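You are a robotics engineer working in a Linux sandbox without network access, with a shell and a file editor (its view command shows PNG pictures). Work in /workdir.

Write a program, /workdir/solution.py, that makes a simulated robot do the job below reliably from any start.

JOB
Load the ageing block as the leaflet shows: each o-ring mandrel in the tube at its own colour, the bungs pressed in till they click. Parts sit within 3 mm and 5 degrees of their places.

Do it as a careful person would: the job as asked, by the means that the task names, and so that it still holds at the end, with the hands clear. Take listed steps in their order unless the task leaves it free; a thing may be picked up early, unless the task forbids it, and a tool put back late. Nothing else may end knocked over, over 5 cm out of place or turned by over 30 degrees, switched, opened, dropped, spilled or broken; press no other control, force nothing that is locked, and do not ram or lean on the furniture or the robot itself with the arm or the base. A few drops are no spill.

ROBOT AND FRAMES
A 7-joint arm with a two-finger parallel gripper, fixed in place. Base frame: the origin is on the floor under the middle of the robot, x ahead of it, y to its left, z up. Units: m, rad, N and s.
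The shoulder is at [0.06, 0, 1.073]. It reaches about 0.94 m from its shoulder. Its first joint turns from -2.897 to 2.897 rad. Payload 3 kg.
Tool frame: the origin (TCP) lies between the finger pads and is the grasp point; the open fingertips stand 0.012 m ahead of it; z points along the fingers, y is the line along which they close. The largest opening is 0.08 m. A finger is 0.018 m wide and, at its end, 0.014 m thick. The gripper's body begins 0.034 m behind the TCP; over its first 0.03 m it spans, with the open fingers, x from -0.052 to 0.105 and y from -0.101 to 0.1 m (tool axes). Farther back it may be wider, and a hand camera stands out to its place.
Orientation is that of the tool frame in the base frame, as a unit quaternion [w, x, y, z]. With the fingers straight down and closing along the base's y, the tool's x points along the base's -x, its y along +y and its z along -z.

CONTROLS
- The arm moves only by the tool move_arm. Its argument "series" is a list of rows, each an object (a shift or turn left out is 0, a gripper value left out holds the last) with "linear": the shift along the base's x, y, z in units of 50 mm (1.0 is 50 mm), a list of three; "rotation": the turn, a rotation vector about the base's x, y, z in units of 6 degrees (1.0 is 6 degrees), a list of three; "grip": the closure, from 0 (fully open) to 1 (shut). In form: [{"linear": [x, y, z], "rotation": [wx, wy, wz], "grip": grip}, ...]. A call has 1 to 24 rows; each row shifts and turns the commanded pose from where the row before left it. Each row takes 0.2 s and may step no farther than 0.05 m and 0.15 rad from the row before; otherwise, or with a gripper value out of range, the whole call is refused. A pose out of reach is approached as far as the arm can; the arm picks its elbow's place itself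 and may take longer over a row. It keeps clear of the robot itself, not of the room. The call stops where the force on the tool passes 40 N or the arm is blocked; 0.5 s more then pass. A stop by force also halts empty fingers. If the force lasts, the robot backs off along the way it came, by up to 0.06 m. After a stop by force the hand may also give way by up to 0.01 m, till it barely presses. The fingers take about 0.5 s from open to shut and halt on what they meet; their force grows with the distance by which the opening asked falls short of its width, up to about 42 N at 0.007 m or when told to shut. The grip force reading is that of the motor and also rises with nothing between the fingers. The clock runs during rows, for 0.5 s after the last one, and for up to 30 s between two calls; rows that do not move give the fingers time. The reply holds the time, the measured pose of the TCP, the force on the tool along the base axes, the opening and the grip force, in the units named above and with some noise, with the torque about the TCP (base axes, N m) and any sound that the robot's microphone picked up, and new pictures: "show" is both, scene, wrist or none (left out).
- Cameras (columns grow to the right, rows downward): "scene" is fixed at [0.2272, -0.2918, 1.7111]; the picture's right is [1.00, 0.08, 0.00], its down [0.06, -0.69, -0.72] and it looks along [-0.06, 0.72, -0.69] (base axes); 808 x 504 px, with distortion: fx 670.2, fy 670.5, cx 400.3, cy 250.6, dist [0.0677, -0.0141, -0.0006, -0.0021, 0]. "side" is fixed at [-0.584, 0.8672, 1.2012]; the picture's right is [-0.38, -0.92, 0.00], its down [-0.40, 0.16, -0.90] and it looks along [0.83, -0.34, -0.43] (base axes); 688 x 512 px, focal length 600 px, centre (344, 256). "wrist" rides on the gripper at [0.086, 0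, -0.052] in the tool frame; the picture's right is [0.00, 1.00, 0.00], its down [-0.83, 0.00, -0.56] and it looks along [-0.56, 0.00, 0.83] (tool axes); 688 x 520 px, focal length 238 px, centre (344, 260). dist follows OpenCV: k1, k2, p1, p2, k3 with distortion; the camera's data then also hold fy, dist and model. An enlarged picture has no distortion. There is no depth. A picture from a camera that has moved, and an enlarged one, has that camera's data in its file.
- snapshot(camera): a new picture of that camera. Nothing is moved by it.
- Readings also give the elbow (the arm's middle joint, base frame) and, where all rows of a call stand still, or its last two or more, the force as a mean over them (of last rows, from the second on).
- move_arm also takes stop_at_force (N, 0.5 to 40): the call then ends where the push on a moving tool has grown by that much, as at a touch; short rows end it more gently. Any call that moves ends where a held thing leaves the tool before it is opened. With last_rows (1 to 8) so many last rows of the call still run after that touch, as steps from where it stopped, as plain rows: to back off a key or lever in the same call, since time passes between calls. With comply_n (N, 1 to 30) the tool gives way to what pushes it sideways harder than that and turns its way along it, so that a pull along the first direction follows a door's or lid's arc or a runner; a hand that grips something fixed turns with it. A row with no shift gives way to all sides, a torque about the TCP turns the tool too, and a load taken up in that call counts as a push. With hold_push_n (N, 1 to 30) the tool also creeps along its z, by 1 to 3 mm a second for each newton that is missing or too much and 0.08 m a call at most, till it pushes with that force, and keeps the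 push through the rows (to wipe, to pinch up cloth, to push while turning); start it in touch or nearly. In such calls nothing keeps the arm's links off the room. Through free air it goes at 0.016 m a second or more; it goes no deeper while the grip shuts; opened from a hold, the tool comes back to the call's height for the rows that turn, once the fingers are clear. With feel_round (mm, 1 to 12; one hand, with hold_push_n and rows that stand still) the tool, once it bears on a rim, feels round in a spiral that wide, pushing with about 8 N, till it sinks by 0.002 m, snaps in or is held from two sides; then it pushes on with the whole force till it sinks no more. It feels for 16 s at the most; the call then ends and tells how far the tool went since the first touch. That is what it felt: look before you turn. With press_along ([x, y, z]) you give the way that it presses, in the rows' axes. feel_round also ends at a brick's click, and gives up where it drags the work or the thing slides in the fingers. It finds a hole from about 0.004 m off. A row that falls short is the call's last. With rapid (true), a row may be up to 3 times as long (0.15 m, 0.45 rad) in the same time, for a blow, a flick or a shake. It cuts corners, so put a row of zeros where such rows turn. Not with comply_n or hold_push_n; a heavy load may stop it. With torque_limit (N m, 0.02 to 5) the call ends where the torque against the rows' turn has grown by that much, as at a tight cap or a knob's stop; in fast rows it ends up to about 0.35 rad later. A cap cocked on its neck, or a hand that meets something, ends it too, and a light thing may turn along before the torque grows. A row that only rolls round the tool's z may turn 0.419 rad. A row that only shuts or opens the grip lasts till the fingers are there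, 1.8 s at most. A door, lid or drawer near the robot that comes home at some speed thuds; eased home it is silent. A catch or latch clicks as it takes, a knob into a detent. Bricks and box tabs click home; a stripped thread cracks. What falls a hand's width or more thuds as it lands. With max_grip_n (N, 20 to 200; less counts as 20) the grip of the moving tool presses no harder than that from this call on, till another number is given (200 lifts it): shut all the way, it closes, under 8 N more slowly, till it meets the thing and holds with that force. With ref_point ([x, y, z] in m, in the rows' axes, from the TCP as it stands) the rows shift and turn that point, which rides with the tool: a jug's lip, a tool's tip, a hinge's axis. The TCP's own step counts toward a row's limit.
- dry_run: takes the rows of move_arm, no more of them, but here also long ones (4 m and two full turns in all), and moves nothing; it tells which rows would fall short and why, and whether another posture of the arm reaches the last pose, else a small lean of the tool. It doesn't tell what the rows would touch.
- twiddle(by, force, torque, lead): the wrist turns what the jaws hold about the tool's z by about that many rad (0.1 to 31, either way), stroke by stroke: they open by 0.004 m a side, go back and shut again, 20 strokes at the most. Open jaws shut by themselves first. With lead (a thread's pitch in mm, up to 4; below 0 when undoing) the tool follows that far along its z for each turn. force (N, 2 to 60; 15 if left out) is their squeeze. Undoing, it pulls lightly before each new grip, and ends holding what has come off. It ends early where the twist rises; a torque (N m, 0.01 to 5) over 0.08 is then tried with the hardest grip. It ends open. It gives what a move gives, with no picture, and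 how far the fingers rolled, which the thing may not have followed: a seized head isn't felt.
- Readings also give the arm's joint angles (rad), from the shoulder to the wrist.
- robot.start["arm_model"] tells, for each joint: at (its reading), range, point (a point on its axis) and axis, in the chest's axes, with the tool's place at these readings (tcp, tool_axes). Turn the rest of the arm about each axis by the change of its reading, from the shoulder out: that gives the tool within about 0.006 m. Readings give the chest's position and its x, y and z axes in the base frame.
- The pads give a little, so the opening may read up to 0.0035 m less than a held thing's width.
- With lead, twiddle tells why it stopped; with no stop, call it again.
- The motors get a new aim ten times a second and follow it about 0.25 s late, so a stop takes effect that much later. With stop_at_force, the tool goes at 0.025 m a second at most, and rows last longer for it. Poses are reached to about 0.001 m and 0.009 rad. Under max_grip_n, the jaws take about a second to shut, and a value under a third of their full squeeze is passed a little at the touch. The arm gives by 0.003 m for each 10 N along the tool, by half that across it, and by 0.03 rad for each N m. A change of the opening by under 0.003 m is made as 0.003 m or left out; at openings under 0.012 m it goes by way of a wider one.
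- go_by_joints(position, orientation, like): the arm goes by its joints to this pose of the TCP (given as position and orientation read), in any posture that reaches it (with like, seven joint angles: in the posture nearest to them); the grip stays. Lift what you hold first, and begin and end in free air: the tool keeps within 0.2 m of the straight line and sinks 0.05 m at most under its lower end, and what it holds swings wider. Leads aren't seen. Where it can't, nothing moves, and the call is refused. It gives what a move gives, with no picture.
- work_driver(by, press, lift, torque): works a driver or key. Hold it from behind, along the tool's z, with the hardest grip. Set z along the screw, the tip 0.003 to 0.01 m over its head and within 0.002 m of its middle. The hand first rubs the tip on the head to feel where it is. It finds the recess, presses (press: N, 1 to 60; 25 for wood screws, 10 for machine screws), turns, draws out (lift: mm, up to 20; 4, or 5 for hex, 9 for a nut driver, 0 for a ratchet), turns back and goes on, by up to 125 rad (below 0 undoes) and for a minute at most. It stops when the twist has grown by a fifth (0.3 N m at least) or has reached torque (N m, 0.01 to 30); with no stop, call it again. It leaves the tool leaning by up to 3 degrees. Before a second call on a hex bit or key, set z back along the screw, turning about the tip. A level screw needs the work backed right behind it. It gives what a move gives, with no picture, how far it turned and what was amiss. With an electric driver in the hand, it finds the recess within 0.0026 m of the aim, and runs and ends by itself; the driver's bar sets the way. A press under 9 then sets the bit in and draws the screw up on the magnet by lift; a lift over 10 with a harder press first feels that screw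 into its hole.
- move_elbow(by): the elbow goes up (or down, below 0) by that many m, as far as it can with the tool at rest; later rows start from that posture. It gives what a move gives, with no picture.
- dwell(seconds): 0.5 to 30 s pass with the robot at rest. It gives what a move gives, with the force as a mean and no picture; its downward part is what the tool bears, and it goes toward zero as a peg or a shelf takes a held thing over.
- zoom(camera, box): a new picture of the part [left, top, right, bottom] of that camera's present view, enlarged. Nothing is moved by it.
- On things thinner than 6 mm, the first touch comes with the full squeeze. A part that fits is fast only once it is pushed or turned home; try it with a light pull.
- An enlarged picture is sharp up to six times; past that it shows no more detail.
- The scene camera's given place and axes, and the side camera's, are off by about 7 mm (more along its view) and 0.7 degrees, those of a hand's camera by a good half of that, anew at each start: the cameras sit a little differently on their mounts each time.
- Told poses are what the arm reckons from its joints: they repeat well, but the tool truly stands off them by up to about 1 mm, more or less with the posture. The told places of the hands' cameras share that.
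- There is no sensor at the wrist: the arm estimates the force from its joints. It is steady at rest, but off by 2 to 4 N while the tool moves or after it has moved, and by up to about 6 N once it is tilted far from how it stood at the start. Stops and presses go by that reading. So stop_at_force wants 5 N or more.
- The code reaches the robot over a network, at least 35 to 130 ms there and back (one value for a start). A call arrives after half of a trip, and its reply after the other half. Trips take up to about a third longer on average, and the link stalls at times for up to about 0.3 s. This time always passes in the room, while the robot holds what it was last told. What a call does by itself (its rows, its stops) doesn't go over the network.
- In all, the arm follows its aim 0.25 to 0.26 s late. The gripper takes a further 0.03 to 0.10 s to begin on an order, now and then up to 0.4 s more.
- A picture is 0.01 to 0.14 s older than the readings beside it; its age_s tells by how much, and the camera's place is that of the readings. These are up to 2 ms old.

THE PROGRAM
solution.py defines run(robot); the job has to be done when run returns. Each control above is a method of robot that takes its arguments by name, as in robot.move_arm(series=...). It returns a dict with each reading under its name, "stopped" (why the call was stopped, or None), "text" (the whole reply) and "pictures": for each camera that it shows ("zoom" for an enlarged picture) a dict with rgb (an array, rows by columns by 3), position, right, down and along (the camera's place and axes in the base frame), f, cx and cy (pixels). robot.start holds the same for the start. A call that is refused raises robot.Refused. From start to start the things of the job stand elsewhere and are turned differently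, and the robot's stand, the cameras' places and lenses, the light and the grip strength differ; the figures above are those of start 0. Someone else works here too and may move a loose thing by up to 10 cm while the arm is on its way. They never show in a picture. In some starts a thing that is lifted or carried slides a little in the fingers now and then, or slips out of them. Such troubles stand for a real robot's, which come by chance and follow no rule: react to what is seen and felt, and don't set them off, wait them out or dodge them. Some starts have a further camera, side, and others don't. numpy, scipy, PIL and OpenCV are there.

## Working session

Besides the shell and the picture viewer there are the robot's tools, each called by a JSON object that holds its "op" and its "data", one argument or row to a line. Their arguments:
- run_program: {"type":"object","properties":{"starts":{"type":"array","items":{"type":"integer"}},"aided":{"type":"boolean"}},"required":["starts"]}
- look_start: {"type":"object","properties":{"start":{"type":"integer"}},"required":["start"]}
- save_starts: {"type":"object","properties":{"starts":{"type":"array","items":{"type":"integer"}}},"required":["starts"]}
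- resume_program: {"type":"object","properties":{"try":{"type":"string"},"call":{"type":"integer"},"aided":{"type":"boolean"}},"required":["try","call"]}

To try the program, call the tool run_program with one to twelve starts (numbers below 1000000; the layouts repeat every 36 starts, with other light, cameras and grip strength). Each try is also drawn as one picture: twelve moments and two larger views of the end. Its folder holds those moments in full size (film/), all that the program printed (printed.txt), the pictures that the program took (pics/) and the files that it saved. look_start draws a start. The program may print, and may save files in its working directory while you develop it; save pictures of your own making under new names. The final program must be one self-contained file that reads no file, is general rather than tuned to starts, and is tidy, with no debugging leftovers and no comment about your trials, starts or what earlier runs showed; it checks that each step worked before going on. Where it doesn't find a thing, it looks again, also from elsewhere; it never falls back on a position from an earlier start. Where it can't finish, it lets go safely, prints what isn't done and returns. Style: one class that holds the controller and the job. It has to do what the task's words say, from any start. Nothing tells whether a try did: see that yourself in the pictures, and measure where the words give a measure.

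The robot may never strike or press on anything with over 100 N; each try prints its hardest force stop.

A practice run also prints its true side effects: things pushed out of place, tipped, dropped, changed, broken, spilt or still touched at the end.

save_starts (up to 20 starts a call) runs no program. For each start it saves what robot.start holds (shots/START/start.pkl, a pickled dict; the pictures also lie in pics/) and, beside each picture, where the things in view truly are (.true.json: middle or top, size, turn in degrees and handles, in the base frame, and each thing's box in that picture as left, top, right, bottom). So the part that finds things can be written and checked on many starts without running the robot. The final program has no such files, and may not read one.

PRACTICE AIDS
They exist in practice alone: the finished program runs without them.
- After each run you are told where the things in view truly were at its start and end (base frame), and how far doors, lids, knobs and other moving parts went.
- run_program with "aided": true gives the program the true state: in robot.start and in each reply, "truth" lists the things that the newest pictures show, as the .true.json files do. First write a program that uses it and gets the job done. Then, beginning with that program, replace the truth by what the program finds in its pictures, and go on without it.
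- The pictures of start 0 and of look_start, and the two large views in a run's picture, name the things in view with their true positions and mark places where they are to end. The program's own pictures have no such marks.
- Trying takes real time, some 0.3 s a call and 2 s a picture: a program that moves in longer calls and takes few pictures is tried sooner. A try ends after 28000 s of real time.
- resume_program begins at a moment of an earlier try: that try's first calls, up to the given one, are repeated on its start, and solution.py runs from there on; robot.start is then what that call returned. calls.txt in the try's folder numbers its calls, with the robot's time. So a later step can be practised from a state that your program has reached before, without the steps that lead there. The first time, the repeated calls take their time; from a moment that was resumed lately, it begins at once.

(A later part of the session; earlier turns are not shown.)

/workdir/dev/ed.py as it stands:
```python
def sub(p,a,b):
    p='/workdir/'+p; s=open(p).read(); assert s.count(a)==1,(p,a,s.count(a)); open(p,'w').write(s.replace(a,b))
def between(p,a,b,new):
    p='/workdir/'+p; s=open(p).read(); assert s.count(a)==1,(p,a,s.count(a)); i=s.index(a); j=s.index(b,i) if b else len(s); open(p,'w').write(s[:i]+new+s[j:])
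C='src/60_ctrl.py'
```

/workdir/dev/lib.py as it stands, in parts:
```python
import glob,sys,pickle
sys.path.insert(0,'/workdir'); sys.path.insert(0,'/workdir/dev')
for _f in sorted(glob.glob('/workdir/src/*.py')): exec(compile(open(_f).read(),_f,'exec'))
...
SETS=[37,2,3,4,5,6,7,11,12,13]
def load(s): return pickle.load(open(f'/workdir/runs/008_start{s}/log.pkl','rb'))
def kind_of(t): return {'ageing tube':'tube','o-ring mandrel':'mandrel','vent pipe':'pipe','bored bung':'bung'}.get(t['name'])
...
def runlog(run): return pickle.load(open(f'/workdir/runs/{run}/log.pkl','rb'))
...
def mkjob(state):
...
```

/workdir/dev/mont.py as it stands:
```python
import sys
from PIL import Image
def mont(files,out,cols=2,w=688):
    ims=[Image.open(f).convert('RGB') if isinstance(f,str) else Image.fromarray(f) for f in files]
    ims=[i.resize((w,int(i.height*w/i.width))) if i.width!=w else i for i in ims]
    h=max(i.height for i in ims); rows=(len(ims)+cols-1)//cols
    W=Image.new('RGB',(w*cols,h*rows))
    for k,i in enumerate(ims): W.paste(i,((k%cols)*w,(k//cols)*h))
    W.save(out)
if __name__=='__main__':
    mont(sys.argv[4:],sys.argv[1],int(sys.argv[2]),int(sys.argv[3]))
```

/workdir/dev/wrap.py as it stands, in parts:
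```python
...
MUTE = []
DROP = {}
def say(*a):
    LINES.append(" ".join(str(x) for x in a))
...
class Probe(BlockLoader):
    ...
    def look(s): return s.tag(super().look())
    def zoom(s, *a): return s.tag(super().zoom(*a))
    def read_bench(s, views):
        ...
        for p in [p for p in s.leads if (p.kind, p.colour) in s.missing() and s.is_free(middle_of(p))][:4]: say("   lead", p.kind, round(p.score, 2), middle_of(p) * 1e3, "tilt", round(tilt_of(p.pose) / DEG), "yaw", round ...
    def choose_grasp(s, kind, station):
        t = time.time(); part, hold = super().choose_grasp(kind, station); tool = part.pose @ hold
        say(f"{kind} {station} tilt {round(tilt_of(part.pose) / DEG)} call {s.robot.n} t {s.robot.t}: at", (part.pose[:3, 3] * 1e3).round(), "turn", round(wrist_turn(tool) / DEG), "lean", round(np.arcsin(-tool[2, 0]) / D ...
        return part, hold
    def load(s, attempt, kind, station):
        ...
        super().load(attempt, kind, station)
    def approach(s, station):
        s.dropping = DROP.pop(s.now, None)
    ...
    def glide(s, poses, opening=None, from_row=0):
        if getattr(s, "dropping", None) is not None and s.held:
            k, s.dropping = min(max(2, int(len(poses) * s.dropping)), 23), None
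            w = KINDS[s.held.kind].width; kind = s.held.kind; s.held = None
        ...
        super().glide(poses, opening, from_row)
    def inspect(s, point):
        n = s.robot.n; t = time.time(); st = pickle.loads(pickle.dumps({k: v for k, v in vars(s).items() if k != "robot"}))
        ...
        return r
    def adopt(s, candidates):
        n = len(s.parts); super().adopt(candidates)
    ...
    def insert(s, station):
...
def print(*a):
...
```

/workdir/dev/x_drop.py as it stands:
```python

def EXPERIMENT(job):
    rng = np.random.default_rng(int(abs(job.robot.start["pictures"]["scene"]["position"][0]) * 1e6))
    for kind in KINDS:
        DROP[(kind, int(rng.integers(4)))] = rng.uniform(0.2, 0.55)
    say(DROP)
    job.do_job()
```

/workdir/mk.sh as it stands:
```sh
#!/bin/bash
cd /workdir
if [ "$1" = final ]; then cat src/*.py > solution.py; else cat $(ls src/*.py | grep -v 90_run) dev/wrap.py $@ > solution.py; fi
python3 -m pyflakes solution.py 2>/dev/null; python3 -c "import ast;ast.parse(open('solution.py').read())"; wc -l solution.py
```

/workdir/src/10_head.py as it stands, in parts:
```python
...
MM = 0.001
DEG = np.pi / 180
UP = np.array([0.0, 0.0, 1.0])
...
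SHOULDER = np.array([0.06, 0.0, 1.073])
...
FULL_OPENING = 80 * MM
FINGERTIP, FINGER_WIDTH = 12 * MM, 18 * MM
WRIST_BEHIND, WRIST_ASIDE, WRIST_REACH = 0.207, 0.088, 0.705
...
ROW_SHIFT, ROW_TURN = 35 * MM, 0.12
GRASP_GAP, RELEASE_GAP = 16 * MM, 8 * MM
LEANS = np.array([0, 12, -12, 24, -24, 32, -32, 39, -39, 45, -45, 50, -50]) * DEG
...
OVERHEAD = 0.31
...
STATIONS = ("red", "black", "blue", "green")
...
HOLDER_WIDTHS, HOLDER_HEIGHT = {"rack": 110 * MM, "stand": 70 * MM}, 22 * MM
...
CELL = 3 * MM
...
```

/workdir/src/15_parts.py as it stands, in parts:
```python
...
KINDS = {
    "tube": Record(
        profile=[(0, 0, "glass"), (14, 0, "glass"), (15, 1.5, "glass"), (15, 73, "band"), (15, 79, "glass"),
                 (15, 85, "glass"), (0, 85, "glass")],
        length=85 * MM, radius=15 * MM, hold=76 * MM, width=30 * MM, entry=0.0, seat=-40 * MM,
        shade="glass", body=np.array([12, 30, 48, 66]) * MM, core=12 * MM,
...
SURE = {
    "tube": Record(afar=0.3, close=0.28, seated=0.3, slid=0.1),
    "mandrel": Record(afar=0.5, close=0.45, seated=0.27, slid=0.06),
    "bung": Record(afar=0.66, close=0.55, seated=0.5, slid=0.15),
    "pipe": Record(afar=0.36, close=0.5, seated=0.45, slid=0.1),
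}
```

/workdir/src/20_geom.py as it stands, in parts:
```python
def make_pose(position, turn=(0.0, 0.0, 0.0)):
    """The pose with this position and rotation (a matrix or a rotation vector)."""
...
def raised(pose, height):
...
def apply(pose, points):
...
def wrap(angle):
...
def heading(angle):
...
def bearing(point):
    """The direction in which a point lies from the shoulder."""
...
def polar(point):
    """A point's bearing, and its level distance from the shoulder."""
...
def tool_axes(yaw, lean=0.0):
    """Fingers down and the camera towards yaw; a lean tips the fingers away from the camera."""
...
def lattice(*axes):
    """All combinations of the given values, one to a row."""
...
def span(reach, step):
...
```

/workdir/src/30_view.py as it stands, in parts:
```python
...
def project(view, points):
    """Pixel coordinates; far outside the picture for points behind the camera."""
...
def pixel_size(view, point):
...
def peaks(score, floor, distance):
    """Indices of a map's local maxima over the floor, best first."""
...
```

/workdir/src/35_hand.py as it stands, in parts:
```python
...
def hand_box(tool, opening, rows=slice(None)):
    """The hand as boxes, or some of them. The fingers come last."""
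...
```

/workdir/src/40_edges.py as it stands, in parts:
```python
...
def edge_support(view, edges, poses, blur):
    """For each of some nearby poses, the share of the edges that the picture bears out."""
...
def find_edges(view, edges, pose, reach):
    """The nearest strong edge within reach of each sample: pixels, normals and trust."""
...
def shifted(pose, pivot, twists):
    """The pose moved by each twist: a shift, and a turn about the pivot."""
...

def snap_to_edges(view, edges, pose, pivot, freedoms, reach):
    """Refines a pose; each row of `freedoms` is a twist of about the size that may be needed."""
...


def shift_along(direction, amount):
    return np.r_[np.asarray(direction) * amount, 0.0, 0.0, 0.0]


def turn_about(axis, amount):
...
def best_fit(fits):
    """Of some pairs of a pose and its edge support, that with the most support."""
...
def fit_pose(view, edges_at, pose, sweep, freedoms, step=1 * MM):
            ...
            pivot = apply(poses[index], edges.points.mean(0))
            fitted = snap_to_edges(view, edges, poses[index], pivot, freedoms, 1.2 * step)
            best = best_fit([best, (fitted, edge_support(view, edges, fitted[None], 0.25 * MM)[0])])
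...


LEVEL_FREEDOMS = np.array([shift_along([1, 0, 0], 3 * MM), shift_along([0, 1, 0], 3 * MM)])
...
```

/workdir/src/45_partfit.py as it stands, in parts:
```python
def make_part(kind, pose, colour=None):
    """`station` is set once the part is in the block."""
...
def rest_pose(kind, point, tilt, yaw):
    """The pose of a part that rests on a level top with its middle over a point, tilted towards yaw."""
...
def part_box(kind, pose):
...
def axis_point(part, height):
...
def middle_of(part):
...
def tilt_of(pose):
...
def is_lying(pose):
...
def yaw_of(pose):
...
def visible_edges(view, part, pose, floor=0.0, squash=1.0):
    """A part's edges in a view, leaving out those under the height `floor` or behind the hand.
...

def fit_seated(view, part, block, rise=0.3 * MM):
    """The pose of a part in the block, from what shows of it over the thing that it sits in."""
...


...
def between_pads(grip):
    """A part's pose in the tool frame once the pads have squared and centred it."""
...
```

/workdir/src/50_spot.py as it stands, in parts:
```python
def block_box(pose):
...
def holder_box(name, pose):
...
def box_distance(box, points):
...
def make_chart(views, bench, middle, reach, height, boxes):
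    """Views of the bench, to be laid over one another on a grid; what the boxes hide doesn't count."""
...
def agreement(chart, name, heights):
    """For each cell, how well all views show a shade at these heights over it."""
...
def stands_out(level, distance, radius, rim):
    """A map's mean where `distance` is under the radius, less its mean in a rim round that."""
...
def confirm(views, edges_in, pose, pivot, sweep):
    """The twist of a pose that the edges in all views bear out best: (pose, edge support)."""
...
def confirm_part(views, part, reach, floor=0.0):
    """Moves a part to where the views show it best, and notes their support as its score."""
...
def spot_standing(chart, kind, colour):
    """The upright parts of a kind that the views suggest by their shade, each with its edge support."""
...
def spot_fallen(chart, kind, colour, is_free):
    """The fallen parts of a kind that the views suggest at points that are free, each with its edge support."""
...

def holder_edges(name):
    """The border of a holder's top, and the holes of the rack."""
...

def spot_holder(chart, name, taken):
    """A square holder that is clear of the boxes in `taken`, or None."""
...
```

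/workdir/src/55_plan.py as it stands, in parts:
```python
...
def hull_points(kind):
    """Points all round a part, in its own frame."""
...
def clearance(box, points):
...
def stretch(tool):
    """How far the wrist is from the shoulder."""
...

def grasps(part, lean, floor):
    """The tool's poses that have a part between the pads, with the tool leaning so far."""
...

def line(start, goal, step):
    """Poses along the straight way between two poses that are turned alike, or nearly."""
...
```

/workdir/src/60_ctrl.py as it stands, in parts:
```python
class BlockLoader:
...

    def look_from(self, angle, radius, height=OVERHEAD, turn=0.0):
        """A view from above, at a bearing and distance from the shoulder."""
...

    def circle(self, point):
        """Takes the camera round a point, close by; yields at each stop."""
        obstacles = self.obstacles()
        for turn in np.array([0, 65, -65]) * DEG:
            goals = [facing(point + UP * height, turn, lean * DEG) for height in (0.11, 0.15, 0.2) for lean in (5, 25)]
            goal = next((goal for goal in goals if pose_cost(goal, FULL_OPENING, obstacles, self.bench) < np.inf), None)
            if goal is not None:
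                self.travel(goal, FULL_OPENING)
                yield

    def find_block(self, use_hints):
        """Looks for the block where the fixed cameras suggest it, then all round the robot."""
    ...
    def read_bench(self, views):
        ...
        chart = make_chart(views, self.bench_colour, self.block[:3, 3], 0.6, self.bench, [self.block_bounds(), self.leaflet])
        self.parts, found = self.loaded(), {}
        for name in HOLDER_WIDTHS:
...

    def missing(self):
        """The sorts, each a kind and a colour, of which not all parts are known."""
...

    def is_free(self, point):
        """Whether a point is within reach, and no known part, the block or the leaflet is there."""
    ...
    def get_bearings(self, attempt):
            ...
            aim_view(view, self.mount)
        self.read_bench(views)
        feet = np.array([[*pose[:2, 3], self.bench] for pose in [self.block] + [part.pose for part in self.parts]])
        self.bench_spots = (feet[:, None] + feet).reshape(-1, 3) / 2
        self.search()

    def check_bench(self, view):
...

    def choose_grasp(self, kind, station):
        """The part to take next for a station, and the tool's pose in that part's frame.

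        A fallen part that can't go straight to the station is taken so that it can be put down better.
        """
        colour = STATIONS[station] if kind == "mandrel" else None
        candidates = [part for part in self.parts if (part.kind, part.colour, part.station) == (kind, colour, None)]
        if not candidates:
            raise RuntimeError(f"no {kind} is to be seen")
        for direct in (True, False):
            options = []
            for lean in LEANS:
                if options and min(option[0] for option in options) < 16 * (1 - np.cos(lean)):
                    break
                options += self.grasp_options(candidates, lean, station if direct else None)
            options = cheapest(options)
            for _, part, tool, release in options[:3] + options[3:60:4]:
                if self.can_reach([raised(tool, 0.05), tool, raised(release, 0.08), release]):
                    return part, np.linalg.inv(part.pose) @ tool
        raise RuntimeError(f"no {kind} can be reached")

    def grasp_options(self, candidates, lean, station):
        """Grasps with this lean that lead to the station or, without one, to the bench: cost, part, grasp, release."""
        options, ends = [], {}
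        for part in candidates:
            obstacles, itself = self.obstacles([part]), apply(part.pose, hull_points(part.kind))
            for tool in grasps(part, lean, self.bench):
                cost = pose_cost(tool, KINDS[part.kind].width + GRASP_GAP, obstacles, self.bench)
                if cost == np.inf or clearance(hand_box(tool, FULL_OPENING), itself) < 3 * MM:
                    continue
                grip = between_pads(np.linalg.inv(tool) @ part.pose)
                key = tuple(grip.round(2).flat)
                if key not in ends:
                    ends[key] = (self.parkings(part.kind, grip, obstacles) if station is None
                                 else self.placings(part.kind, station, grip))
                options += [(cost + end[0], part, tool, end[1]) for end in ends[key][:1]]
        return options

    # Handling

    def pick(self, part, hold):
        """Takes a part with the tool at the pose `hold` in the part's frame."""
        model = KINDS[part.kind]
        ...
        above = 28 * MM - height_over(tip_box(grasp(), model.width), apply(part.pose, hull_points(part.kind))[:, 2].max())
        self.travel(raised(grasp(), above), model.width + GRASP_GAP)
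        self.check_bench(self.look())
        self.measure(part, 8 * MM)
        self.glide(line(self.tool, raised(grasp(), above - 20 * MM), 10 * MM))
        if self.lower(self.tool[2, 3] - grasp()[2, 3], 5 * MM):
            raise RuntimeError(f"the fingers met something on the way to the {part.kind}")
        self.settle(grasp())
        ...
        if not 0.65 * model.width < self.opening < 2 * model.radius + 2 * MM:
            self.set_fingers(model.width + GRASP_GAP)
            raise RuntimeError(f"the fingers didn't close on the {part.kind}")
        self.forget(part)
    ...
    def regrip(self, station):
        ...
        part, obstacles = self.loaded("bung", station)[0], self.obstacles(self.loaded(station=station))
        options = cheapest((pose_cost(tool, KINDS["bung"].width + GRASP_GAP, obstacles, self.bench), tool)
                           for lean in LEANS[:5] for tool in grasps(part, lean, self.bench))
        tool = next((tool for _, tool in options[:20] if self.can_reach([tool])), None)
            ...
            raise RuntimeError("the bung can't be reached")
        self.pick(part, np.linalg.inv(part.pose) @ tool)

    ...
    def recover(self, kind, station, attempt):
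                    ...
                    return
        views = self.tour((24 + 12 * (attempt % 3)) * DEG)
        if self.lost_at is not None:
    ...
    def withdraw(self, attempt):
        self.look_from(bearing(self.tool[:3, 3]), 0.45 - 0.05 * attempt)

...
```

```bash
cd /workdir && cat > /tmp/e2.py <<'E'
import sys; sys.path.insert(0,'/workdir/dev')
from ed import *
# --- edges: several views at once
between('src/40_edges.py','def snap_to_edges(','def shift_along(','''def snap_to_edges(sightings, pose, pivot, freedoms, reach):
    """Refines a pose on pairs of a view and its edges; a row of `freedoms` is a twist of a size that may be needed."""
    start, amounts = pose, np.zeros(len(freedoms))
    size = max(pixel_size(view, pivot) for view, _ in sightings)

    def gaps_at(trial):
        return np.concatenate([((project(view, apply(trial, edges.points)) - pixels) * normals).sum(1)
                               * pixel_size(view, pivot) for (view, edges), (pixels, normals, _) in zip(sightings, found)])

    for reach in np.geomspace(reach, 0.4 * MM, 4):
        found = [find_edges(view, edges, pose, reach) for view, edges in sightings]
        trust, scale = np.concatenate([each[2] for each in found]), max(0.3 * reach, 0.4 * size)
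        for _ in range(3):
            trials = shifted(start, pivot, (amounts + np.eye(len(amounts) + 1, len(amounts), -1) * 1e-3) @ freedoms)
            gaps = np.array([gaps_at(trial) for trial in trials])
            slopes = (gaps[1:] - gaps[0]) * 1e3
            weighted = slopes * trust / (1 + (gaps[0] / scale) ** 2) ** 2 / (0.7 * MM) ** 2
            amounts = amounts - np.linalg.solve(weighted @ slopes.T + np.eye(len(amounts)), weighted @ gaps[0] + amounts)
        pose = shifted(start, pivot, amounts[None] @ freedoms)[0]
    return pose


''')
sub('src/40_edges.py','snap_to_edges(view, edges, poses[index], pivot,','snap_to_edges([(view, edges)], poses[index], pivot,')
sub('src/45_partfit.py','def fit_seated(','''def fit_in_space(views, part, floor):
    """Refines a part's pose on several views at once, and notes their support as its score."""
    freedoms = [*LEVEL_FREEDOMS]
    if is_lying(part.pose):
        freedoms += [shift_along(UP, 3 * MM), turn_about(part.pose[:3, 1], 5 * DEG), turn_about(UP, 5 * DEG)]
    for reach in (2.5 * MM, 1.2 * MM):
        sightings = [(view, visible_edges(view, part, part.pose, floor)) for view in views]
        sightings = [(view, edges) for view, edges in sightings if len(edges.points) >= 20]
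        if len(sightings) < 2:
            part.score = 0.0
            return
        part.pose = snap_to_edges(sightings, part.pose, middle_of(part), np.array(freedoms), reach)
    part.score = np.median([edge_support(view, edges, part.pose[None], 0.25 * MM)[0] for view, edges in sightings])


def fit_seated(''')
sub('src/50_spot.py','''def holder_edges(''','''def leaning(views, part, level):
    """A lying part as it would be with one end or the other propped up, each with its edge support."""
    point = np.array([*middle_of(part)[:2], level])
    poses = [rest_pose(part.kind, point, tilt * DEG, yaw_of(part.pose) + turn)
             for tilt in (55, 67, 79, 101, 113, 125) for turn in (0, np.pi)]
    return [confirm_part(views, make_part(part.kind, pose, part.colour), 12 * MM) for pose in poses]


def holder_edges(''')
between('src/50_spot.py','def spot_holder(',None,'''def spot_holder(chart, name, former, may_stand):
    """A square holder at its former pose, if it has one, or else at a point where it may stand; or None."""
    level = agreement(chart, "slate", [HOLDER_HEIGHT])
    x, y = np.meshgrid(span(0.1, CELL), span(0.1, CELL), indexing="ij")
    yaws = np.arange(0, 90, 5) * DEG
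    distances = [np.maximum(np.abs(x * np.cos(yaw) + y * np.sin(yaw)), np.abs(y * np.cos(yaw) - x * np.sin(yaw)))
                 for yaw in yaws]
    scores = np.array([stands_out(level, distance, HOLDER_WIDTHS[name] / 2, 12 * MM) for distance in distances])
    cells = [(i, j) for i, j in peaks(scores.max(0), 0.1, 8) if may_stand(chart.cells[i, j])][:8]
    starts = [make_pose(chart.cells[i, j], UP * yaws[scores[:, i, j].argmax()]) for i, j in cells]
    edges = holder_edges(name)
    sweep = lattice(span(12 * MM, 2 * MM), span(12 * MM, 2 * MM), [0], [0], [0], span(12 * DEG, 3 * DEG))
    fits = [confirm(chart.views, functools.partial(unhidden, edges=edges, pose=start), start, start[:3, 3], sweep)
            for start in starts + [former.pose] * bool(former) if start is not None]
    pose, support = best_fit(fits + [(None, 0.45)])
    return None if pose is None else holder_box(name, pose)
'''.replace("starts + [former.pose] * bool(former) if start is not None","starts + ([former.pose] if former else [])").replace("A square holder at its former pose, if it has one, or else at a point where it may stand; or None.","A square holder, where it was before or at a point where it may stand; or None."))

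between(C,'    def look_from(','    def circle(','''    def go_over(self, angle, radius):
        """Takes the hand high over the bench, to a bearing and distance from the shoulder."""
        position = SHOULDER * [1, 1, 0] + heading(angle) * np.clip(radius, 0.34, 0.74) + UP * (self.bench + OVERHEAD)
        self.travel(facing(position), FULL_OPENING)

    def look_from(self, angle, radius):
        self.go_over(angle, radius)
        return self.look()

''')
between(C,'    def circle(','    def find_block(','''    def circle(self, point):
        """Takes the camera round a point over the block, close by; yields at each stop."""
        obstacles = self.obstacles()
        for turn in np.array([0, 65, -65]) * DEG:
            goals = [facing(point + UP * height, turn, lean * DEG) for height in (0.11, 0.15, 0.2) for lean in (5, 25)]
            goal = next((goal for goal in goals if pose_cost(goal, FULL_OPENING, obstacles, self.bench) < np.inf), None)
            if goal is not None:
                self.travel(goal, FULL_OPENING)
                yield

''')
between(C,'        self.parts, found = self.loaded(), {}','    def missing(','''        loose, self.parts = [part for part in self.parts if part.station is None], self.loaded()
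        self.find_holders(chart)
        standing = [part for sort in self.missing() for part in self.spot_upright(chart, *sort)]
        standing += [confirm_part(views, part, 3 * MM) for part in loose if tilt_of(part.pose) > 10 * DEG]
        self.adopt(part for part in standing if part.score > SURE[part.kind].afar and not self.is_dead_end(middle_of(part)))
        fallen = [part for sort in self.missing() for part in spot_fallen(chart, *sort, self.is_free)]
        self.leads = sorted(standing + fallen, key=lambda part: -part.score / SURE[part.kind].close)

    def find_holders(self, chart):
        former, self.holders = self.holders, {}

        def may_stand(point):
            return self.is_in_area(point) and all(box_distance(box, point) > 25 * MM for box in self.holders.values())

        for name in HOLDER_WIDTHS:
            holder = spot_holder(chart, name, former.get(name), may_stand) or former.get(name)
            if holder:
                self.holders[name] = holder

    def search(self):
        """Looks closely at the best leads, round where a part was lost and at the block, till no part is missing."""
        leads = (middle_of(lead) for lead in self.leads if (lead.kind, lead.colour) in self.missing()
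                 and self.is_free(middle_of(lead)) and not self.is_dead_end(middle_of(lead)))
        lost = [] if self.lost_at is None else [self.lost_at]
        around = [point + heading(angle * DEG) * 0.13 for point in lost for angle in (0, 90, 180, 270)]
        for place in itertools.chain(lost, itertools.islice(leads, 3), around, [self.block[:3, 3]]):
            if not self.missing():
                break
            self.dead_ends = [other for other in self.dead_ends if np.linalg.norm((other - place)[:2]) > 50 * MM]
            if not self.inspect(np.array([*place[:2], self.bench])):
                self.dead_ends.append(place)

    def is_dead_end(self, point):
        return any(np.linalg.norm((point - other)[:2]) < 25 * MM for other in self.dead_ends)

    def inspect(self, point):
        """Looks for missing parts in enlarged pictures of the bench round a point; returns whether it found one."""
        views, count, (angle, radius) = [], len(self.parts), polar(point)
        for aside, back in ((0.15, 0.0), (0.0, 0.14), (-0.15, 0.0)):
            self.go_over(angle + aside / radius, radius - back)
            views.append(self.zoom(point + UP * 20 * MM, 0.115))
        for sort in self.missing():
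            self.adopt(part for part in self.spot_closely(views, point, *sort) if part.score > SURE[part.kind].close)
        return len(self.parts) > count

    def spot_closely(self, views, point, kind, colour):
        """The parts of a sort that close views suggest: upright, lying or leaning, on the bench or on top of things."""
        chart = make_chart(views, self.bench_colour, point, 0.12, self.bench, [self.leaflet, self.block_bounds()])
        parts = self.spot_upright(chart, kind, colour) + spot_fallen(chart, kind, colour, self.is_free)
        lying = sorted((part for part in parts if is_lying(part.pose)), key=lambda part: -part.score)
        for box in [block_box(self.block), *self.holders.values()]:
            top = apply(box.pose, box.high)[2]
            for part in [part for part in lying if box_distance(box, middle_of(part)) < KINDS[kind].length / 2][:1]:
                parts += leaning(views, part, self.bench)
            if box_distance(box, point) < 0.12:
                chart = make_chart(views, self.bench_colour, point, 0.12, top, [self.leaflet])
                parts += spot_fallen(chart, kind, colour, lambda cell: box_distance(box, cell) < 1 * MM)
                parts += [part for part in spot_standing(chart, kind, colour) if box_distance(box, part.pose[:3, 3]) < 1 * MM]
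        parts = sorted((part for part in parts if self.is_free(middle_of(part))), key=lambda part: -part.score)[:8]
        for part in parts:
            fit_in_space(views, part, self.floor_of(part))
        return parts

''')
between(C,'    def is_free(','    def adopt(','''    def is_in_area(self, point):
        """Whether a point lies on the part of the bench where the work is; nothing is known of the room beyond."""
        spots, margin = (self.block[None, :3, 3], 0.5) if self.bench_spots is None else (self.bench_spots, 0.17)
        return np.linalg.norm((spots - point)[:, :2], axis=1).min() < margin

    def is_free(self, point):
        """Whether a point is in the work area, and no known part, the block or the leaflet is there."""
        return (self.is_in_area(point) and stretch(facing(point)) < WRIST_REACH + 0.17
                and min(box_distance(box, point) for box in (block_box(self.block), self.leaflet)) > 3 * MM
                and all(box_distance(part_box(part.kind, part.pose), point).min() > 3 * MM for part in self.parts))

''')
sub(C,'''        self.read_bench(views)
        feet = np.array([[*pose[:2, 3], self.bench] for pose in [self.block] + [part.pose for part in self.parts]])
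        self.bench_spots = (feet[:, None] + feet).reshape(-1, 3) / 2
        self.search()
''','''        self.read_bench(views)
        self.search()
        feet = np.array([[*pose[:2, 3], self.bench] for pose in [self.block] + [part.pose for part in self.parts]])
        self.bench_spots = (feet[:, None] + feet).reshape(-1, 3) / 2
''')
between(C,'        views = self.tour((24 + 12','    def load(','''        self.read_bench(self.tour((24 + 6 * (attempt % 3)) * DEG))
        self.search()

''')
sub(C,'self.look_from(bearing(self.tool[:3, 3]), 0.45 - 0.05 * attempt)','self.go_over(bearing(self.tool[:3, 3]), 0.45 - 0.05 * attempt)')

# --- grasps in tight places
between('src/55_plan.py','def grasps(','def line(','''def grasps(part, lean, floor, tight=False):
    """The tool's poses that have a part's top end between the pads, with the tool leaning so far.

    In a tight place the fingers may also take a lying part elsewhere, less deep and askew.
    """
    model, axis, lying = KINDS[part.kind], part.pose[:3, 2], is_lying(part.pose)
    ways = [(15 * MM if tilt_of(part.pose) > 135 * DEG else model.hold, 0.0, 0.0)]
    if tight and lying:
        ways = lattice(np.linspace(model.hold + 3 * MM, 10 * MM, 6), [0, 5 * MM, 9 * MM], [0, 15 * DEG, -15 * DEG])
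    tools = []
    for (hold, shallow, skew), yaw in itertools.product(ways, np.arange(0, 360, 180 if lying else 10) * DEG):
        axes = tool_axes(yaw_of(part.pose) + yaw + skew, lean)
        tips = np.abs(axis @ axes) @ [FINGER_WIDTH / 2, 0, FINGERTIP]
        tools.append(off_floor(make_pose(axis_point(part, hold - FINGERTIP + tips) + UP * shallow, axes), floor))
    return tools


''')
sub('src/10_head.py','GRASP_GAP, RELEASE_GAP = 16 * MM, 8 * MM','GRASP_GAP, TIGHT_GAP, RELEASE_GAP = 16 * MM, 5 * MM, 8 * MM')
between(C,'    def choose_grasp(','    # Handling','''    def choose_grasp(self, kind, station):
        """The part to take next for a station, the tool's pose in that part's frame, and the fingers' opening.

        A fallen part that can't go straight to the station is taken so that it can be put down better.
        """
        colour = STATIONS[station] if kind == "mandrel" else None
        candidates = [part for part in self.parts if (part.kind, part.colour, part.station) == (kind, colour, None)]
        if not candidates:
            raise RuntimeError(f"no {kind} is to be seen")
        for goal, tight in ((station, False), (None, False), (None, True)):
            options = []
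            for lean in LEANS:
                if options and min(option[0] for option in options) < 16 * (1 - np.cos(lean)):
                    break
                options += self.grasp_options(candidates, lean, goal, tight)
            options = cheapest(options)
            for _, part, tool, opening, release in options[:3] + options[3:60:4]:
                if self.can_reach([raised(tool, 0.05), tool, raised(release, 0.08), release]):
                    return part, np.linalg.inv(part.pose) @ tool, opening
        raise RuntimeError(f"no {kind} can be reached")

    def grasp_options(self, candidates, lean, station, tight):
        """Grasps with this lean that lead to the station or, without one, to the bench.

        Each has its cost, the part, the tool's pose, the fingers' opening and the pose for letting go.
        """
        options, ends = [], {}
        for part in candidates:
            obstacles, itself = self.obstacles([part]), apply(part.pose, hull_points(part.kind))
            fitting = []
            for tool in grasps(part, lean, self.bench, tight):
                opening = width_between(tool, itself) + (TIGHT_GAP if tight else GRASP_GAP)
                if clearance(hand_box(tool, FULL_OPENING), itself) > 3 * MM:
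                    fitting.append((pose_cost(tool, opening, obstacles, self.bench), tool, opening))
            for cost, tool, opening in cheapest(fitting)[: 3 if station is None else None]:
                grip = between_pads(np.linalg.inv(tool) @ part.pose)
                key = tuple(grip.round(2).flat)
                if key not in ends:
                    ends[key] = (self.parkings(part.kind, grip, obstacles) if station is None
                                 else self.placings(part.kind, station, grip))
                options += [(cost + end[0], part, tool, opening, end[1]) for end in ends[key][:1]]
        return options

''')
sub('src/55_plan.py','def line(','''def width_between(tool, points):
    """How far the fingers have to be open to pass over the points of a part."""
    local = np.abs(apply(np.linalg.inv(tool), points) + [0, 0, FINGERTIP])
    return 2 * local[(local[:, 0] < FINGER_WIDTH / 2 + 1 * MM) & (local[:, 2] < 2 * FINGERTIP), 1].max(initial=0.0)


def line(''')
sub(C,'''    def pick(self, part, hold):
        """Takes a part with the tool at the pose `hold` in the part's frame."""''','''    def pick(self, part, hold, opening):
        """Takes a part with the tool at the pose `hold` in the part's frame, coming with the fingers that far open."""''')
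sub(C,'self.travel(raised(grasp(), above), model.width + GRASP_GAP)','self.travel(raised(grasp(), above), opening)')
sub(C,'''        self.glide(line(self.tool, raised(grasp(), above - 20 * MM), 10 * MM))
        if self.lower(self.tool[2, 3] - grasp()[2, 3], 5 * MM):
''','''        self.settle(raised(grasp(), above - 20 * MM))
        if self.lower(self.tool[2, 3] - grasp()[2, 3], 5 * MM) and self.tool[2, 3] > grasp()[2, 3] + 2 * MM:
''')
sub(C,'''            self.set_fingers(model.width + GRASP_GAP)
            raise RuntimeError(f"the fingers didn't close''','''            self.set_fingers(opening)
            raise RuntimeError(f"the fingers didn't close''')
sub(C,'''        self.set_fingers(model.width + GRASP_GAP)
        self.parts.append(part)''','''        self.set_fingers(self.opening + GRASP_GAP)
        self.parts.append(part)''')
sub(C,'''        options = cheapest((pose_cost(tool, KINDS["bung"].width + GRASP_GAP, obstacles, self.bench), tool)
''','''        opening = KINDS["bung"].width + GRASP_GAP
        options = cheapest((pose_cost(tool, opening, obstacles, self.bench), tool)
''')
sub(C,'self.pick(part, np.linalg.inv(part.pose) @ tool)','self.pick(part, np.linalg.inv(part.pose) @ tool, opening)')
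sub('dev/wrap.py','part, hold = super().choose_grasp(kind, station); tool','part, hold, op = super().choose_grasp(kind, station); tool')
sub('dev/wrap.py','''"plan s", round(time.time() - t, 1))
        return part, hold''','''"hold", (hold[:3, 3] * 1e3).round(), "open", round(op * 1e3), "plan s", round(time.time() - t, 1))
        return part, hold, op''')
E
python3 /tmp/e2.py && ./mk.sh && cat > dev/t30.py <<'E'
from lib import *
import time,copy
# synthetic falls: can the planner get each part into its station?
def chain(job,kind,station):
    steps=[]
    for _ in range(4):
        try: part,hold,op=job.choose_grasp(kind,station)
        except RuntimeError as e: return steps+['NONE']
        tool=part.pose@hold; grip=between_pads(np.linalg.inv(hold)); job.forget(part)
        steps.append(f"t{round(tilt_of(part.pose)/DEG)} l{round(np.arcsin(-tool[2,0])/DEG)} h{hold[2,3]*1e3:.0f} o{op*1e3:.0f}")
        if job.placings(kind,station,grip): return steps+['ok']
        o=job.parkings(kind,grip,job.obstacles())
        if not o: return steps+['NOPARK']
        part.pose=o[0][2]; job.parts.append(part)
    return steps+['LOOP']
def fall(job,part,rng,tilt,roll):
    obs=job.obstacles([part]); low=obs[obs[:,2]<job.bench+.045]
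    boxes=[block_box(job.block),*job.holders.values()]
    def free(pose):
        P=apply(pose,hull_points(part.kind))
        return all(box_distance(b,P).min()>0.3*MM for b in boxes) and clearance(part_box(part.kind,pose),low)>-1.5*MM
    while True:
        p=np.array([*part.pose[:2,3]+rng.normal(0,.035,2),job.bench]); yaw=rng.uniform(0,6.28)
        pose=rest_pose(part.kind,p,tilt*DEG,yaw)
        if free(pose): break
    d=pose[:3,1]*rng.choice([-1,1])
    for _ in range(int(roll/.002)):
        nxt=make_pose(d*.002)@pose
        if not free(nxt): break
        pose=nxt
    return pose
if __name__=='__main__':
    kind=sys.argv[1]; rng=np.random.default_rng(int(sys.argv[2])); n=int(sys.argv[3]); res=[]
    S=[l for r in ('017_start0','017_start4','017_start7','017_start8','016_start2','016_start5','017_start3') for l in runlog(r) if l[0]=='state' and l[3]==kind and l[5]==0]
    print(len(S))
    for k in range(n):
        l=S[rng.integers(len(S))]; job=mkjob(l[2]); station=l[4]
        for a in ('held','lost_at'): vars(job).setdefault(a,None)
        if not hasattr(job,'bench_spots') or job.bench_spots is None:
            feet=np.array([[*pose[:2,3],job.bench] for pose in [job.block]+[p.pose for p in job.parts]]); job.bench_spots=(feet[:,None]+feet).reshape(-1,3)/2
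        c=[p for p in job.parts if p.kind==kind and p.station is None and p.colour in (None,STATIONS[station])]
        part=c[rng.integers(len(c))]
        if kind!='mandrel':
            for p in c:
                if p is not part: job.forget(p)
        tilt=rng.choice(KINDS[kind].falls); part.pose=fall(job,part,rng,tilt,rng.uniform(0,.08)*(tilt<135))
        t=time.time(); r=chain(job,kind,station); res.append(r[-1]); print(k,station,'r',round(polar(part.pose[:3,3])[1],2),r,round(time.time()-t),flush=True)
    print({a:res.count(a) for a in set(res)})
E
(timeout 560 python3 dev/t30.py mandrel 0 16 > /tmp/a.txt 2>&1 &) ; timeout 560 python3 dev/t30.py tube 0 16; cat /tmp/a.txt
```

```text
1919 solution.py
Traceback (most recent call last):
  File "/workdir/dev/t30.py", line 34, in <module>
    S=[l for r in ('017_start0','017_start4','017_start7','017_start8','016_start2','016_start5','017_start3') for l in runlog(r) if l[0]=='state' and l[3]==kind and l[5]==0]
                                                                                                                                                       ~^^^
IndexError: tuple index out of rangeTraceback (most recent call last):
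  File "/workdir/dev/t30.py", line 34, in <module>
    S=[l for r in ('017_start0','017_start4','017_start7','017_start8','016_start2','016_start5','017_start3') for l in runlog(r) if l[0]=='state' and l[3]==kind and l[5]==0]
                                                                                                                                                       ~^^^
IndexError: tuple index out of range
```

```bash
cd /workdir && python3 - <<'E'
import sys; sys.path.insert(0,'dev')
from lib import *
for r in ('017_start0','016_start2','018_start1'):
    L=[l for l in runlog(r) if l[0]=='state']; print(r,len(L),len(L[0]) if L else 0, list(L[0][2]) if L else 0, L[0][3:] if L else 0)
E
```

```text
017_start0 16 3 ['snapped', 'tool', 'opening', 'force', 'camera_axes', 'mount', 'bench', 'bench_colour', 'block', 'leaflet', 'holders', 'parts', 'bench_spots', 'held', 'grip', 'lost_at', 'clicked'] ()
016_start2 0 0 0 0
018_start1 32 6 ['snapped', 'tool', 'opening', 'force', 'camera_axes', 'mount', 'bench', 'bench_colour', 'block', 'leaflet', 'holders', 'parts', 'bench_spots', 'held', 'grip', 'lost_at', 'leads', 'dead_ends', 'clicked'] ('tube', 0, 0)
```

```bash
cd /workdir && python3 - <<'E'
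import sys; sys.path.insert(0,'dev')
from lib import *
S=[]
for r in ('017_start0','017_start3','017_start4','017_start6','017_start7','017_start8'):
    for l in runlog(r):
        if l[0]=='state':
            st=l[2]; n=sum(p.station is not None for p in st['parts'])
            if len(st['parts'])==16 and n<16 and st['held'] is None:
                st.setdefault('leads',[]); st.setdefault('dead_ends',[])
                S.append(('state',l[1],st,list(KINDS)[n//4],n%4,0))
pickle.dump(S,open('dev/states.pkl','wb')); print(len(S),[s[3][0] for s in S])
E
sed -i "s/S=\[l for r in .*/S=[l for l in pickle.load(open('dev\/states.pkl','rb')) if l[3]==kind]/" dev/t30.py
(timeout 560 python3 dev/t30.py mandrel 0 16 > /tmp/a.txt 2>&1 &) ; timeout 560 python3 dev/t30.py tube 0 16; cat /tmp/a.txt
```

```text
88 ['t', 't', 't', 't', 'm', 'm', 'm', 'm', 'b', 'b', 'b', 'b', 'p', 'p', 'p', 'p', 't', 't', 't', 't', 'm', 'm', 'm', 'm', 'b', 'b', 't', 't', 't', 't', 'm', 'm', 'm', 'm', 'b', 'b', 'b', 'b', 'p', 'p', 'p', 'p', 't', 't', 't', 't', 'm', 'm', 'm', 'm', 'b', 'b', 'b', 'b', 'p', 'p', 'p', 'p', 't', 't', 't', 't', 'm', 'm', 'm', 'm', 'b', 'b', 'b', 'b', 'b', 'b', 't', 't', 't', 't', 'm', 'm', 'm', 'm', 'b', 'b', 'b', 'b', 'p', 'p', 'p', 'p']
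24
0 0 r 0.75 ['t180 l50 h18 o46', 't90 l-45 h79 o46', 'ok'] 2
1 0 r 0.41 ['t180 l-45 h18 o46', 't90 l-45 h79 o46', 'ok'] 2
2 1 r 0.54 ['t180 l-45 h18 o46', 't90 l-45 h79 o46', 'ok'] 2
3 0 r 0.52 ['t180 l39 h18 o46', 't90 l-45 h79 o46', 'ok'] 2
4 2 r 0.53 ['t180 l32 h18 o46', 't90 l-45 h79 o46', 'ok'] 2
5 3 r 0.41 ['t90 l0 h73 o46', 't90 l-45 h79 o46', 'ok'] 1
6 3 r 0.58 ['t90 l0 h73 o46', 't90 l-45 h79 o46', 'ok'] 1
7 0 r 0.85 ['NONE'] 0
8 2 r 0.56 ['t90 l-12 h50 o40', 't90 l-45 h79 o46', 'ok'] 2
9 3 r 0.41 ['t180 l-45 h18 o46', 't90 l-45 h79 o46', 'ok'] 2
10 3 r 0.62 ['t180 l-45 h18 o46', 't90 l-45 h79 o46', 'ok'] 2
11 1 r 0.94 ['NONE'] 0
12 0 r 0.39 ['t90 l12 h75 o46', 't90 l-45 h79 o46', 'ok'] 0
13 0 r 0.48 ['t90 l0 h73 o46', 't90 l-45 h79 o46', 'ok'] 1
14 1 r 0.48 ['t180 l24 h18 o46', 't90 l-50 h79 o46', 'ok'] 2
15 1 r 0.9 ['NONE'] 0
{'ok': 13, 'NONE': 3}
24
0 0 r 0.71 ['NONE'] 1
1 3 r 0.6 ['t91 l-32 h64 o30', 'ok'] 0
2 2 r 0.54 ['t91 l0 h59 o30', 't91 l-45 h65 o30', 'ok'] 2
3 0 r 0.75 ['t91 l-12 h61 o30', 't91 l-45 h65 o30', 'ok'] 1
4 1 r 0.45 ['t91 l-50 h67 o25', 'ok'] 5
5 2 r 0.44 ['t91 l12 h61 o30', 't91 l-39 h64 o30', 'ok'] 2
6 0 r 0.72 ['t91 l-32 h64 o30', 'ok'] 0
7 1 r 0.53 ['t91 l-12 h64 o22', 't91 l-32 h64 o30', 'ok'] 4
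8 0 r 0.48 ['t91 l0 h51 o32', 't91 l-45 h65 o30', 'ok'] 3
9 3 r 0.44 ['t91 l-45 h65 o30', 'ok'] 0
10 1 r 0.44 ['t91 l0 h18 o28', 't91 l-45 h65 o30', 'ok'] 3
```

```bash
cd /workdir && cat > /tmp/e3.py <<'E'
import sys; sys.path.insert(0,'/workdir/dev')
from ed import *
between('src/55_plan.py','def grasps(','def width_between(','''def grasps(part, lean, floor, tight=False):
    """The tool's poses that have a part's top end between the pads, with the tool leaning so far.

    In a tight place the fingers may also take a lying part elsewhere, less deep, askew and rolled about it.
    """
    model, axis, lying = KINDS[part.kind], part.pose[:3, 2], is_lying(part.pose)
    ways = [(15 * MM if tilt_of(part.pose) > 135 * DEG else model.hold, 0.0, 0.0, 0.0)]
    if tight and lying:
        ways = lattice(np.linspace(model.hold + 3 * MM, 10 * MM, 6), np.array([0, 5, 9]) * MM,
                       np.array([0, 15, -15]) * DEG, np.array([0, 20, -20]) * DEG)
    tools = []
    for (hold, shallow, skew, roll), yaw in itertools.product(ways, np.arange(0, 360, 180 if lying else 10) * DEG):
        axes = Rotation.from_rotvec(axis * roll).as_matrix() @ tool_axes(yaw_of(part.pose) + yaw + skew, lean)
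        tips = np.abs(axis @ axes) @ [FINGER_WIDTH / 2, 0, FINGERTIP]
        tool = make_pose(axis_point(part, hold - FINGERTIP + tips) - axes[:, 2] * shallow, axes)
        tools.append(tool if shallow else off_floor(tool, floor))
    return tools


''')
E
python3 /tmp/e3.py; python3 - <<'E'
s=open('/workdir/dev/t30.py').read()
s=s.replace("t=time.time(); r=chain(job,kind,station); res.append(r[-1]); print(k,station,'r',round(polar(part.pose[:3,3])[1],2),r,round(time.time()-t),flush=True)",
"""t=time.time(); pose=part.pose.copy(); obs=job.obstacles([part]); r=chain(job,kind,station); res.append(r[-1])
        if r[-1]!='ok' or len(r)>3: print(k,station,'r',round(polar(pose[:3,3])[1],2),'tilt',tilt,r,round(time.time()-t),flush=True)
        if r[-1]!='ok':
            img=np.full((400,400,3),255,np.uint8); c=apply(pose,[0,0,.03])
            for P,col in ((obs,None),(apply(pose,hull_points(kind)),(0,0,255))):
                for q in P[np.argsort(P[:,2])]:
                    h=int(np.clip((q[2]-job.bench)*2000,0,220)); cv2.circle(img,(int(200+(q[0]-c[0])*1200),int(200-(q[1]-c[1])*1200)),2,col or (220-h,h,0),-1)
            d=heading(bearing(c)); cv2.line(img,(30,30),(int(30-25*d[0]),int(30+25*d[1])),(0,0,0),2); cv2.putText(img,f'{kind} {k} {r[-1]}',(60,20),0,.6,(0,0,0))
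            cv2.imwrite(f'/tmp/fail_{kind}_{k}.png',img)""")
open('/workdir/dev/t30.py','w').write(s)
E
rm -f /tmp/fail_*; (timeout 570 python3 dev/t30.py mandrel 0 50 > /tmp/a.txt 2>&1 ; timeout 300 python3 dev/t30.py pipe 0 30 > /tmp/b.txt 2>&1 ) & timeout 570 python3 dev/t30.py tube 0 50;  timeout 300 python3 dev/t30.py bung 0 30; wait; cat /tmp/a.txt /tmp/b.txt
```

```text
24
7 0 r 0.85 tilt 90 ['NONE'] 1
11 1 r 0.94 tilt 90 ['NONE'] 1
15 1 r 0.9 tilt 180 ['NONE'] 0
16 2 r 0.95 tilt 90 ['NONE'] 1
18 0 r 0.77 tilt 90 ['NONE'] 2
29 3 r 0.84 tilt 90 ['NONE'] 1
32 3 r 0.97 tilt 90 ['NONE'] 1
39 1 r 0.84 tilt 90 ['NONE'] 1
41 2 r 0.76 tilt 90 ['NONE'] 3
48 1 r 0.96 tilt 90 ['NONE'] 1
49 1 r 0.75 tilt 90 ['NONE'] 2
{'ok': 39, 'NONE': 11}
24
{'ok': 30}
24
0 0 r 0.71 tilt 91 ['NONE'] 3
{'NONE': 1, 'ok': 49}
16
4 0 r 0.61 tilt 93 ['NONE'] 4
9 1 r 0.53 tilt 93 ['NONE'] 3
{'NONE': 2, 'ok': 28}
```

```bash
cd /workdir && python3 -c "
import sys,glob; sys.path.insert(0,'dev')
from mont import mont
mont(sorted(glob.glob('/tmp/fail_*')),'/tmp/m.png',5,300)"
```

```text
(no output)
```

View /tmp/m.png

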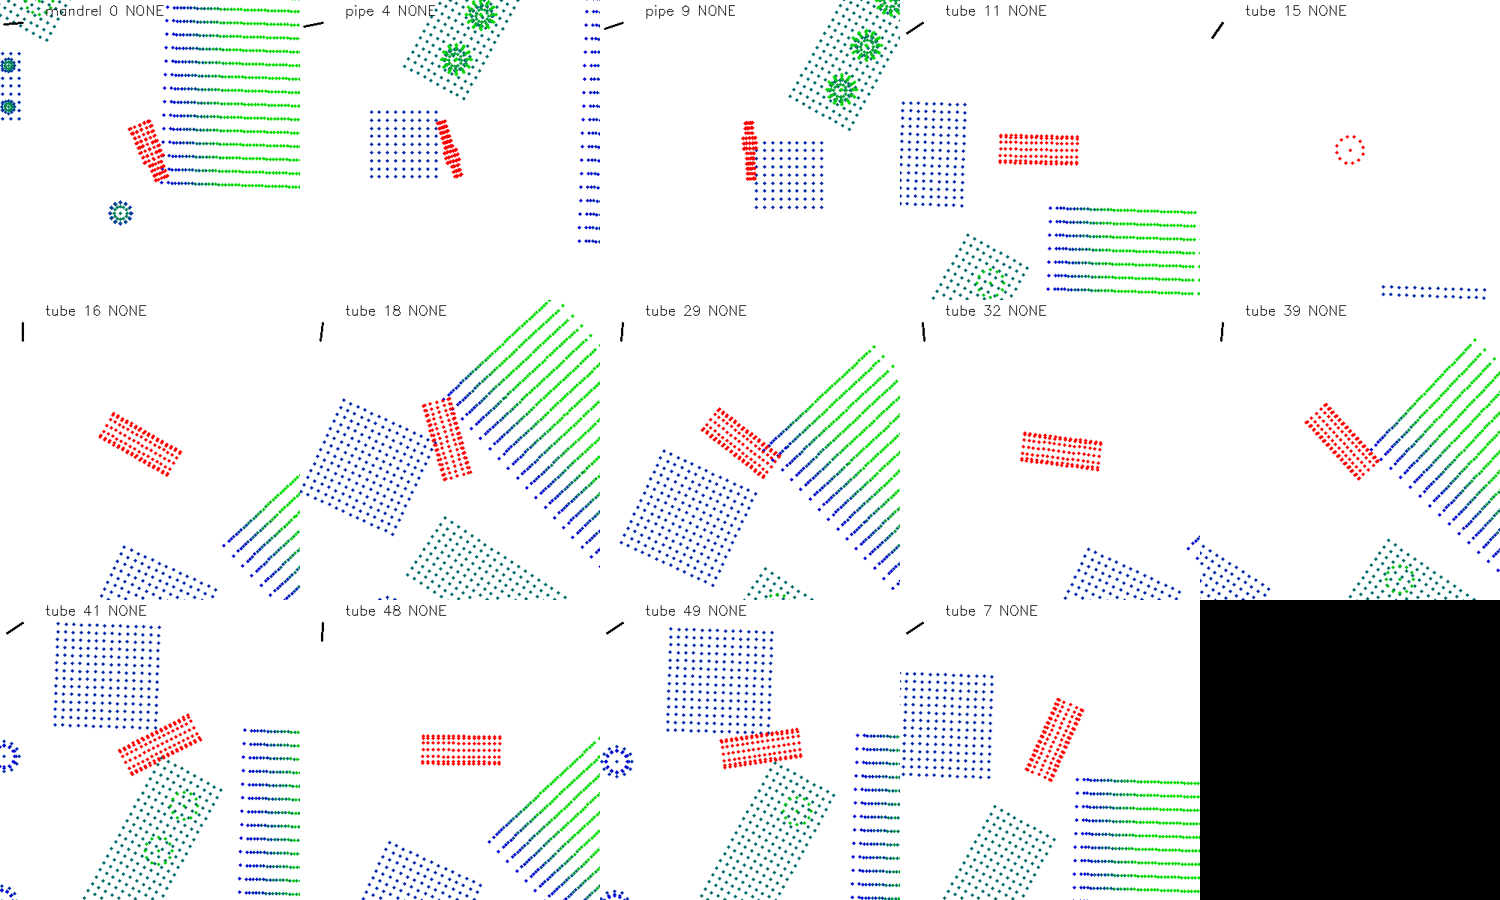

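```bash
cd /workdir && python3 - <<'E'
import sys; sys.path.insert(0,'/workdir/dev')
from ed import *
sub('src/55_plan.py','np.linspace(model.hold + 3 * MM, 10 * MM, 6)','np.linspace(model.length + 3 * MM, 3 * MM, 7)')
sub('dev/wrap.py','k, s.dropping = min(max(2, int(len(poses) * s.dropping)), 23), None','k, s.dropping = min(s.dropping, len(poses) - 1), None')
sub('dev/wrap.py','''    def approach(s, station):''','''    def persist(s, tries, *a):
        return super().persist(min(tries, LIMIT[0]), *a)
    def approach(s, station):''')
sub('dev/wrap.py','DROP = {}','DROP = {}\nLIMIT = [9]')
sub('dev/wrap.py','''    def inspect(s, point):''','''    def note(s, reply):
        if getattr(s, "robot", None) is not None and s.robot.texts and s.robot.texts[-1].split()[1] == "move_elbow": say("   elbow", np.round(s.joints, 2), "->", np.round(reply["joint angles"], 2))
        return super().note(reply)
    def inspect(s, point):''')
open('/workdir/dev/x_drop.py','w').write('''

def EXPERIMENT(job):
    rng = np.random.default_rng(int(abs(job.robot.start["pictures"]["scene"]["position"][0]) * 1e6))
    LIMIT[0] = 3
    for kind in KINDS:
        for station in rng.permutation(4)[:2]:
            DROP[(kind, int(station))] = int(rng.integers(3, 11))
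    say(DROP)
    job.do_job()
''')
E
./mk.sh dev/x_drop.py
```

```text
1937 solution.py
```

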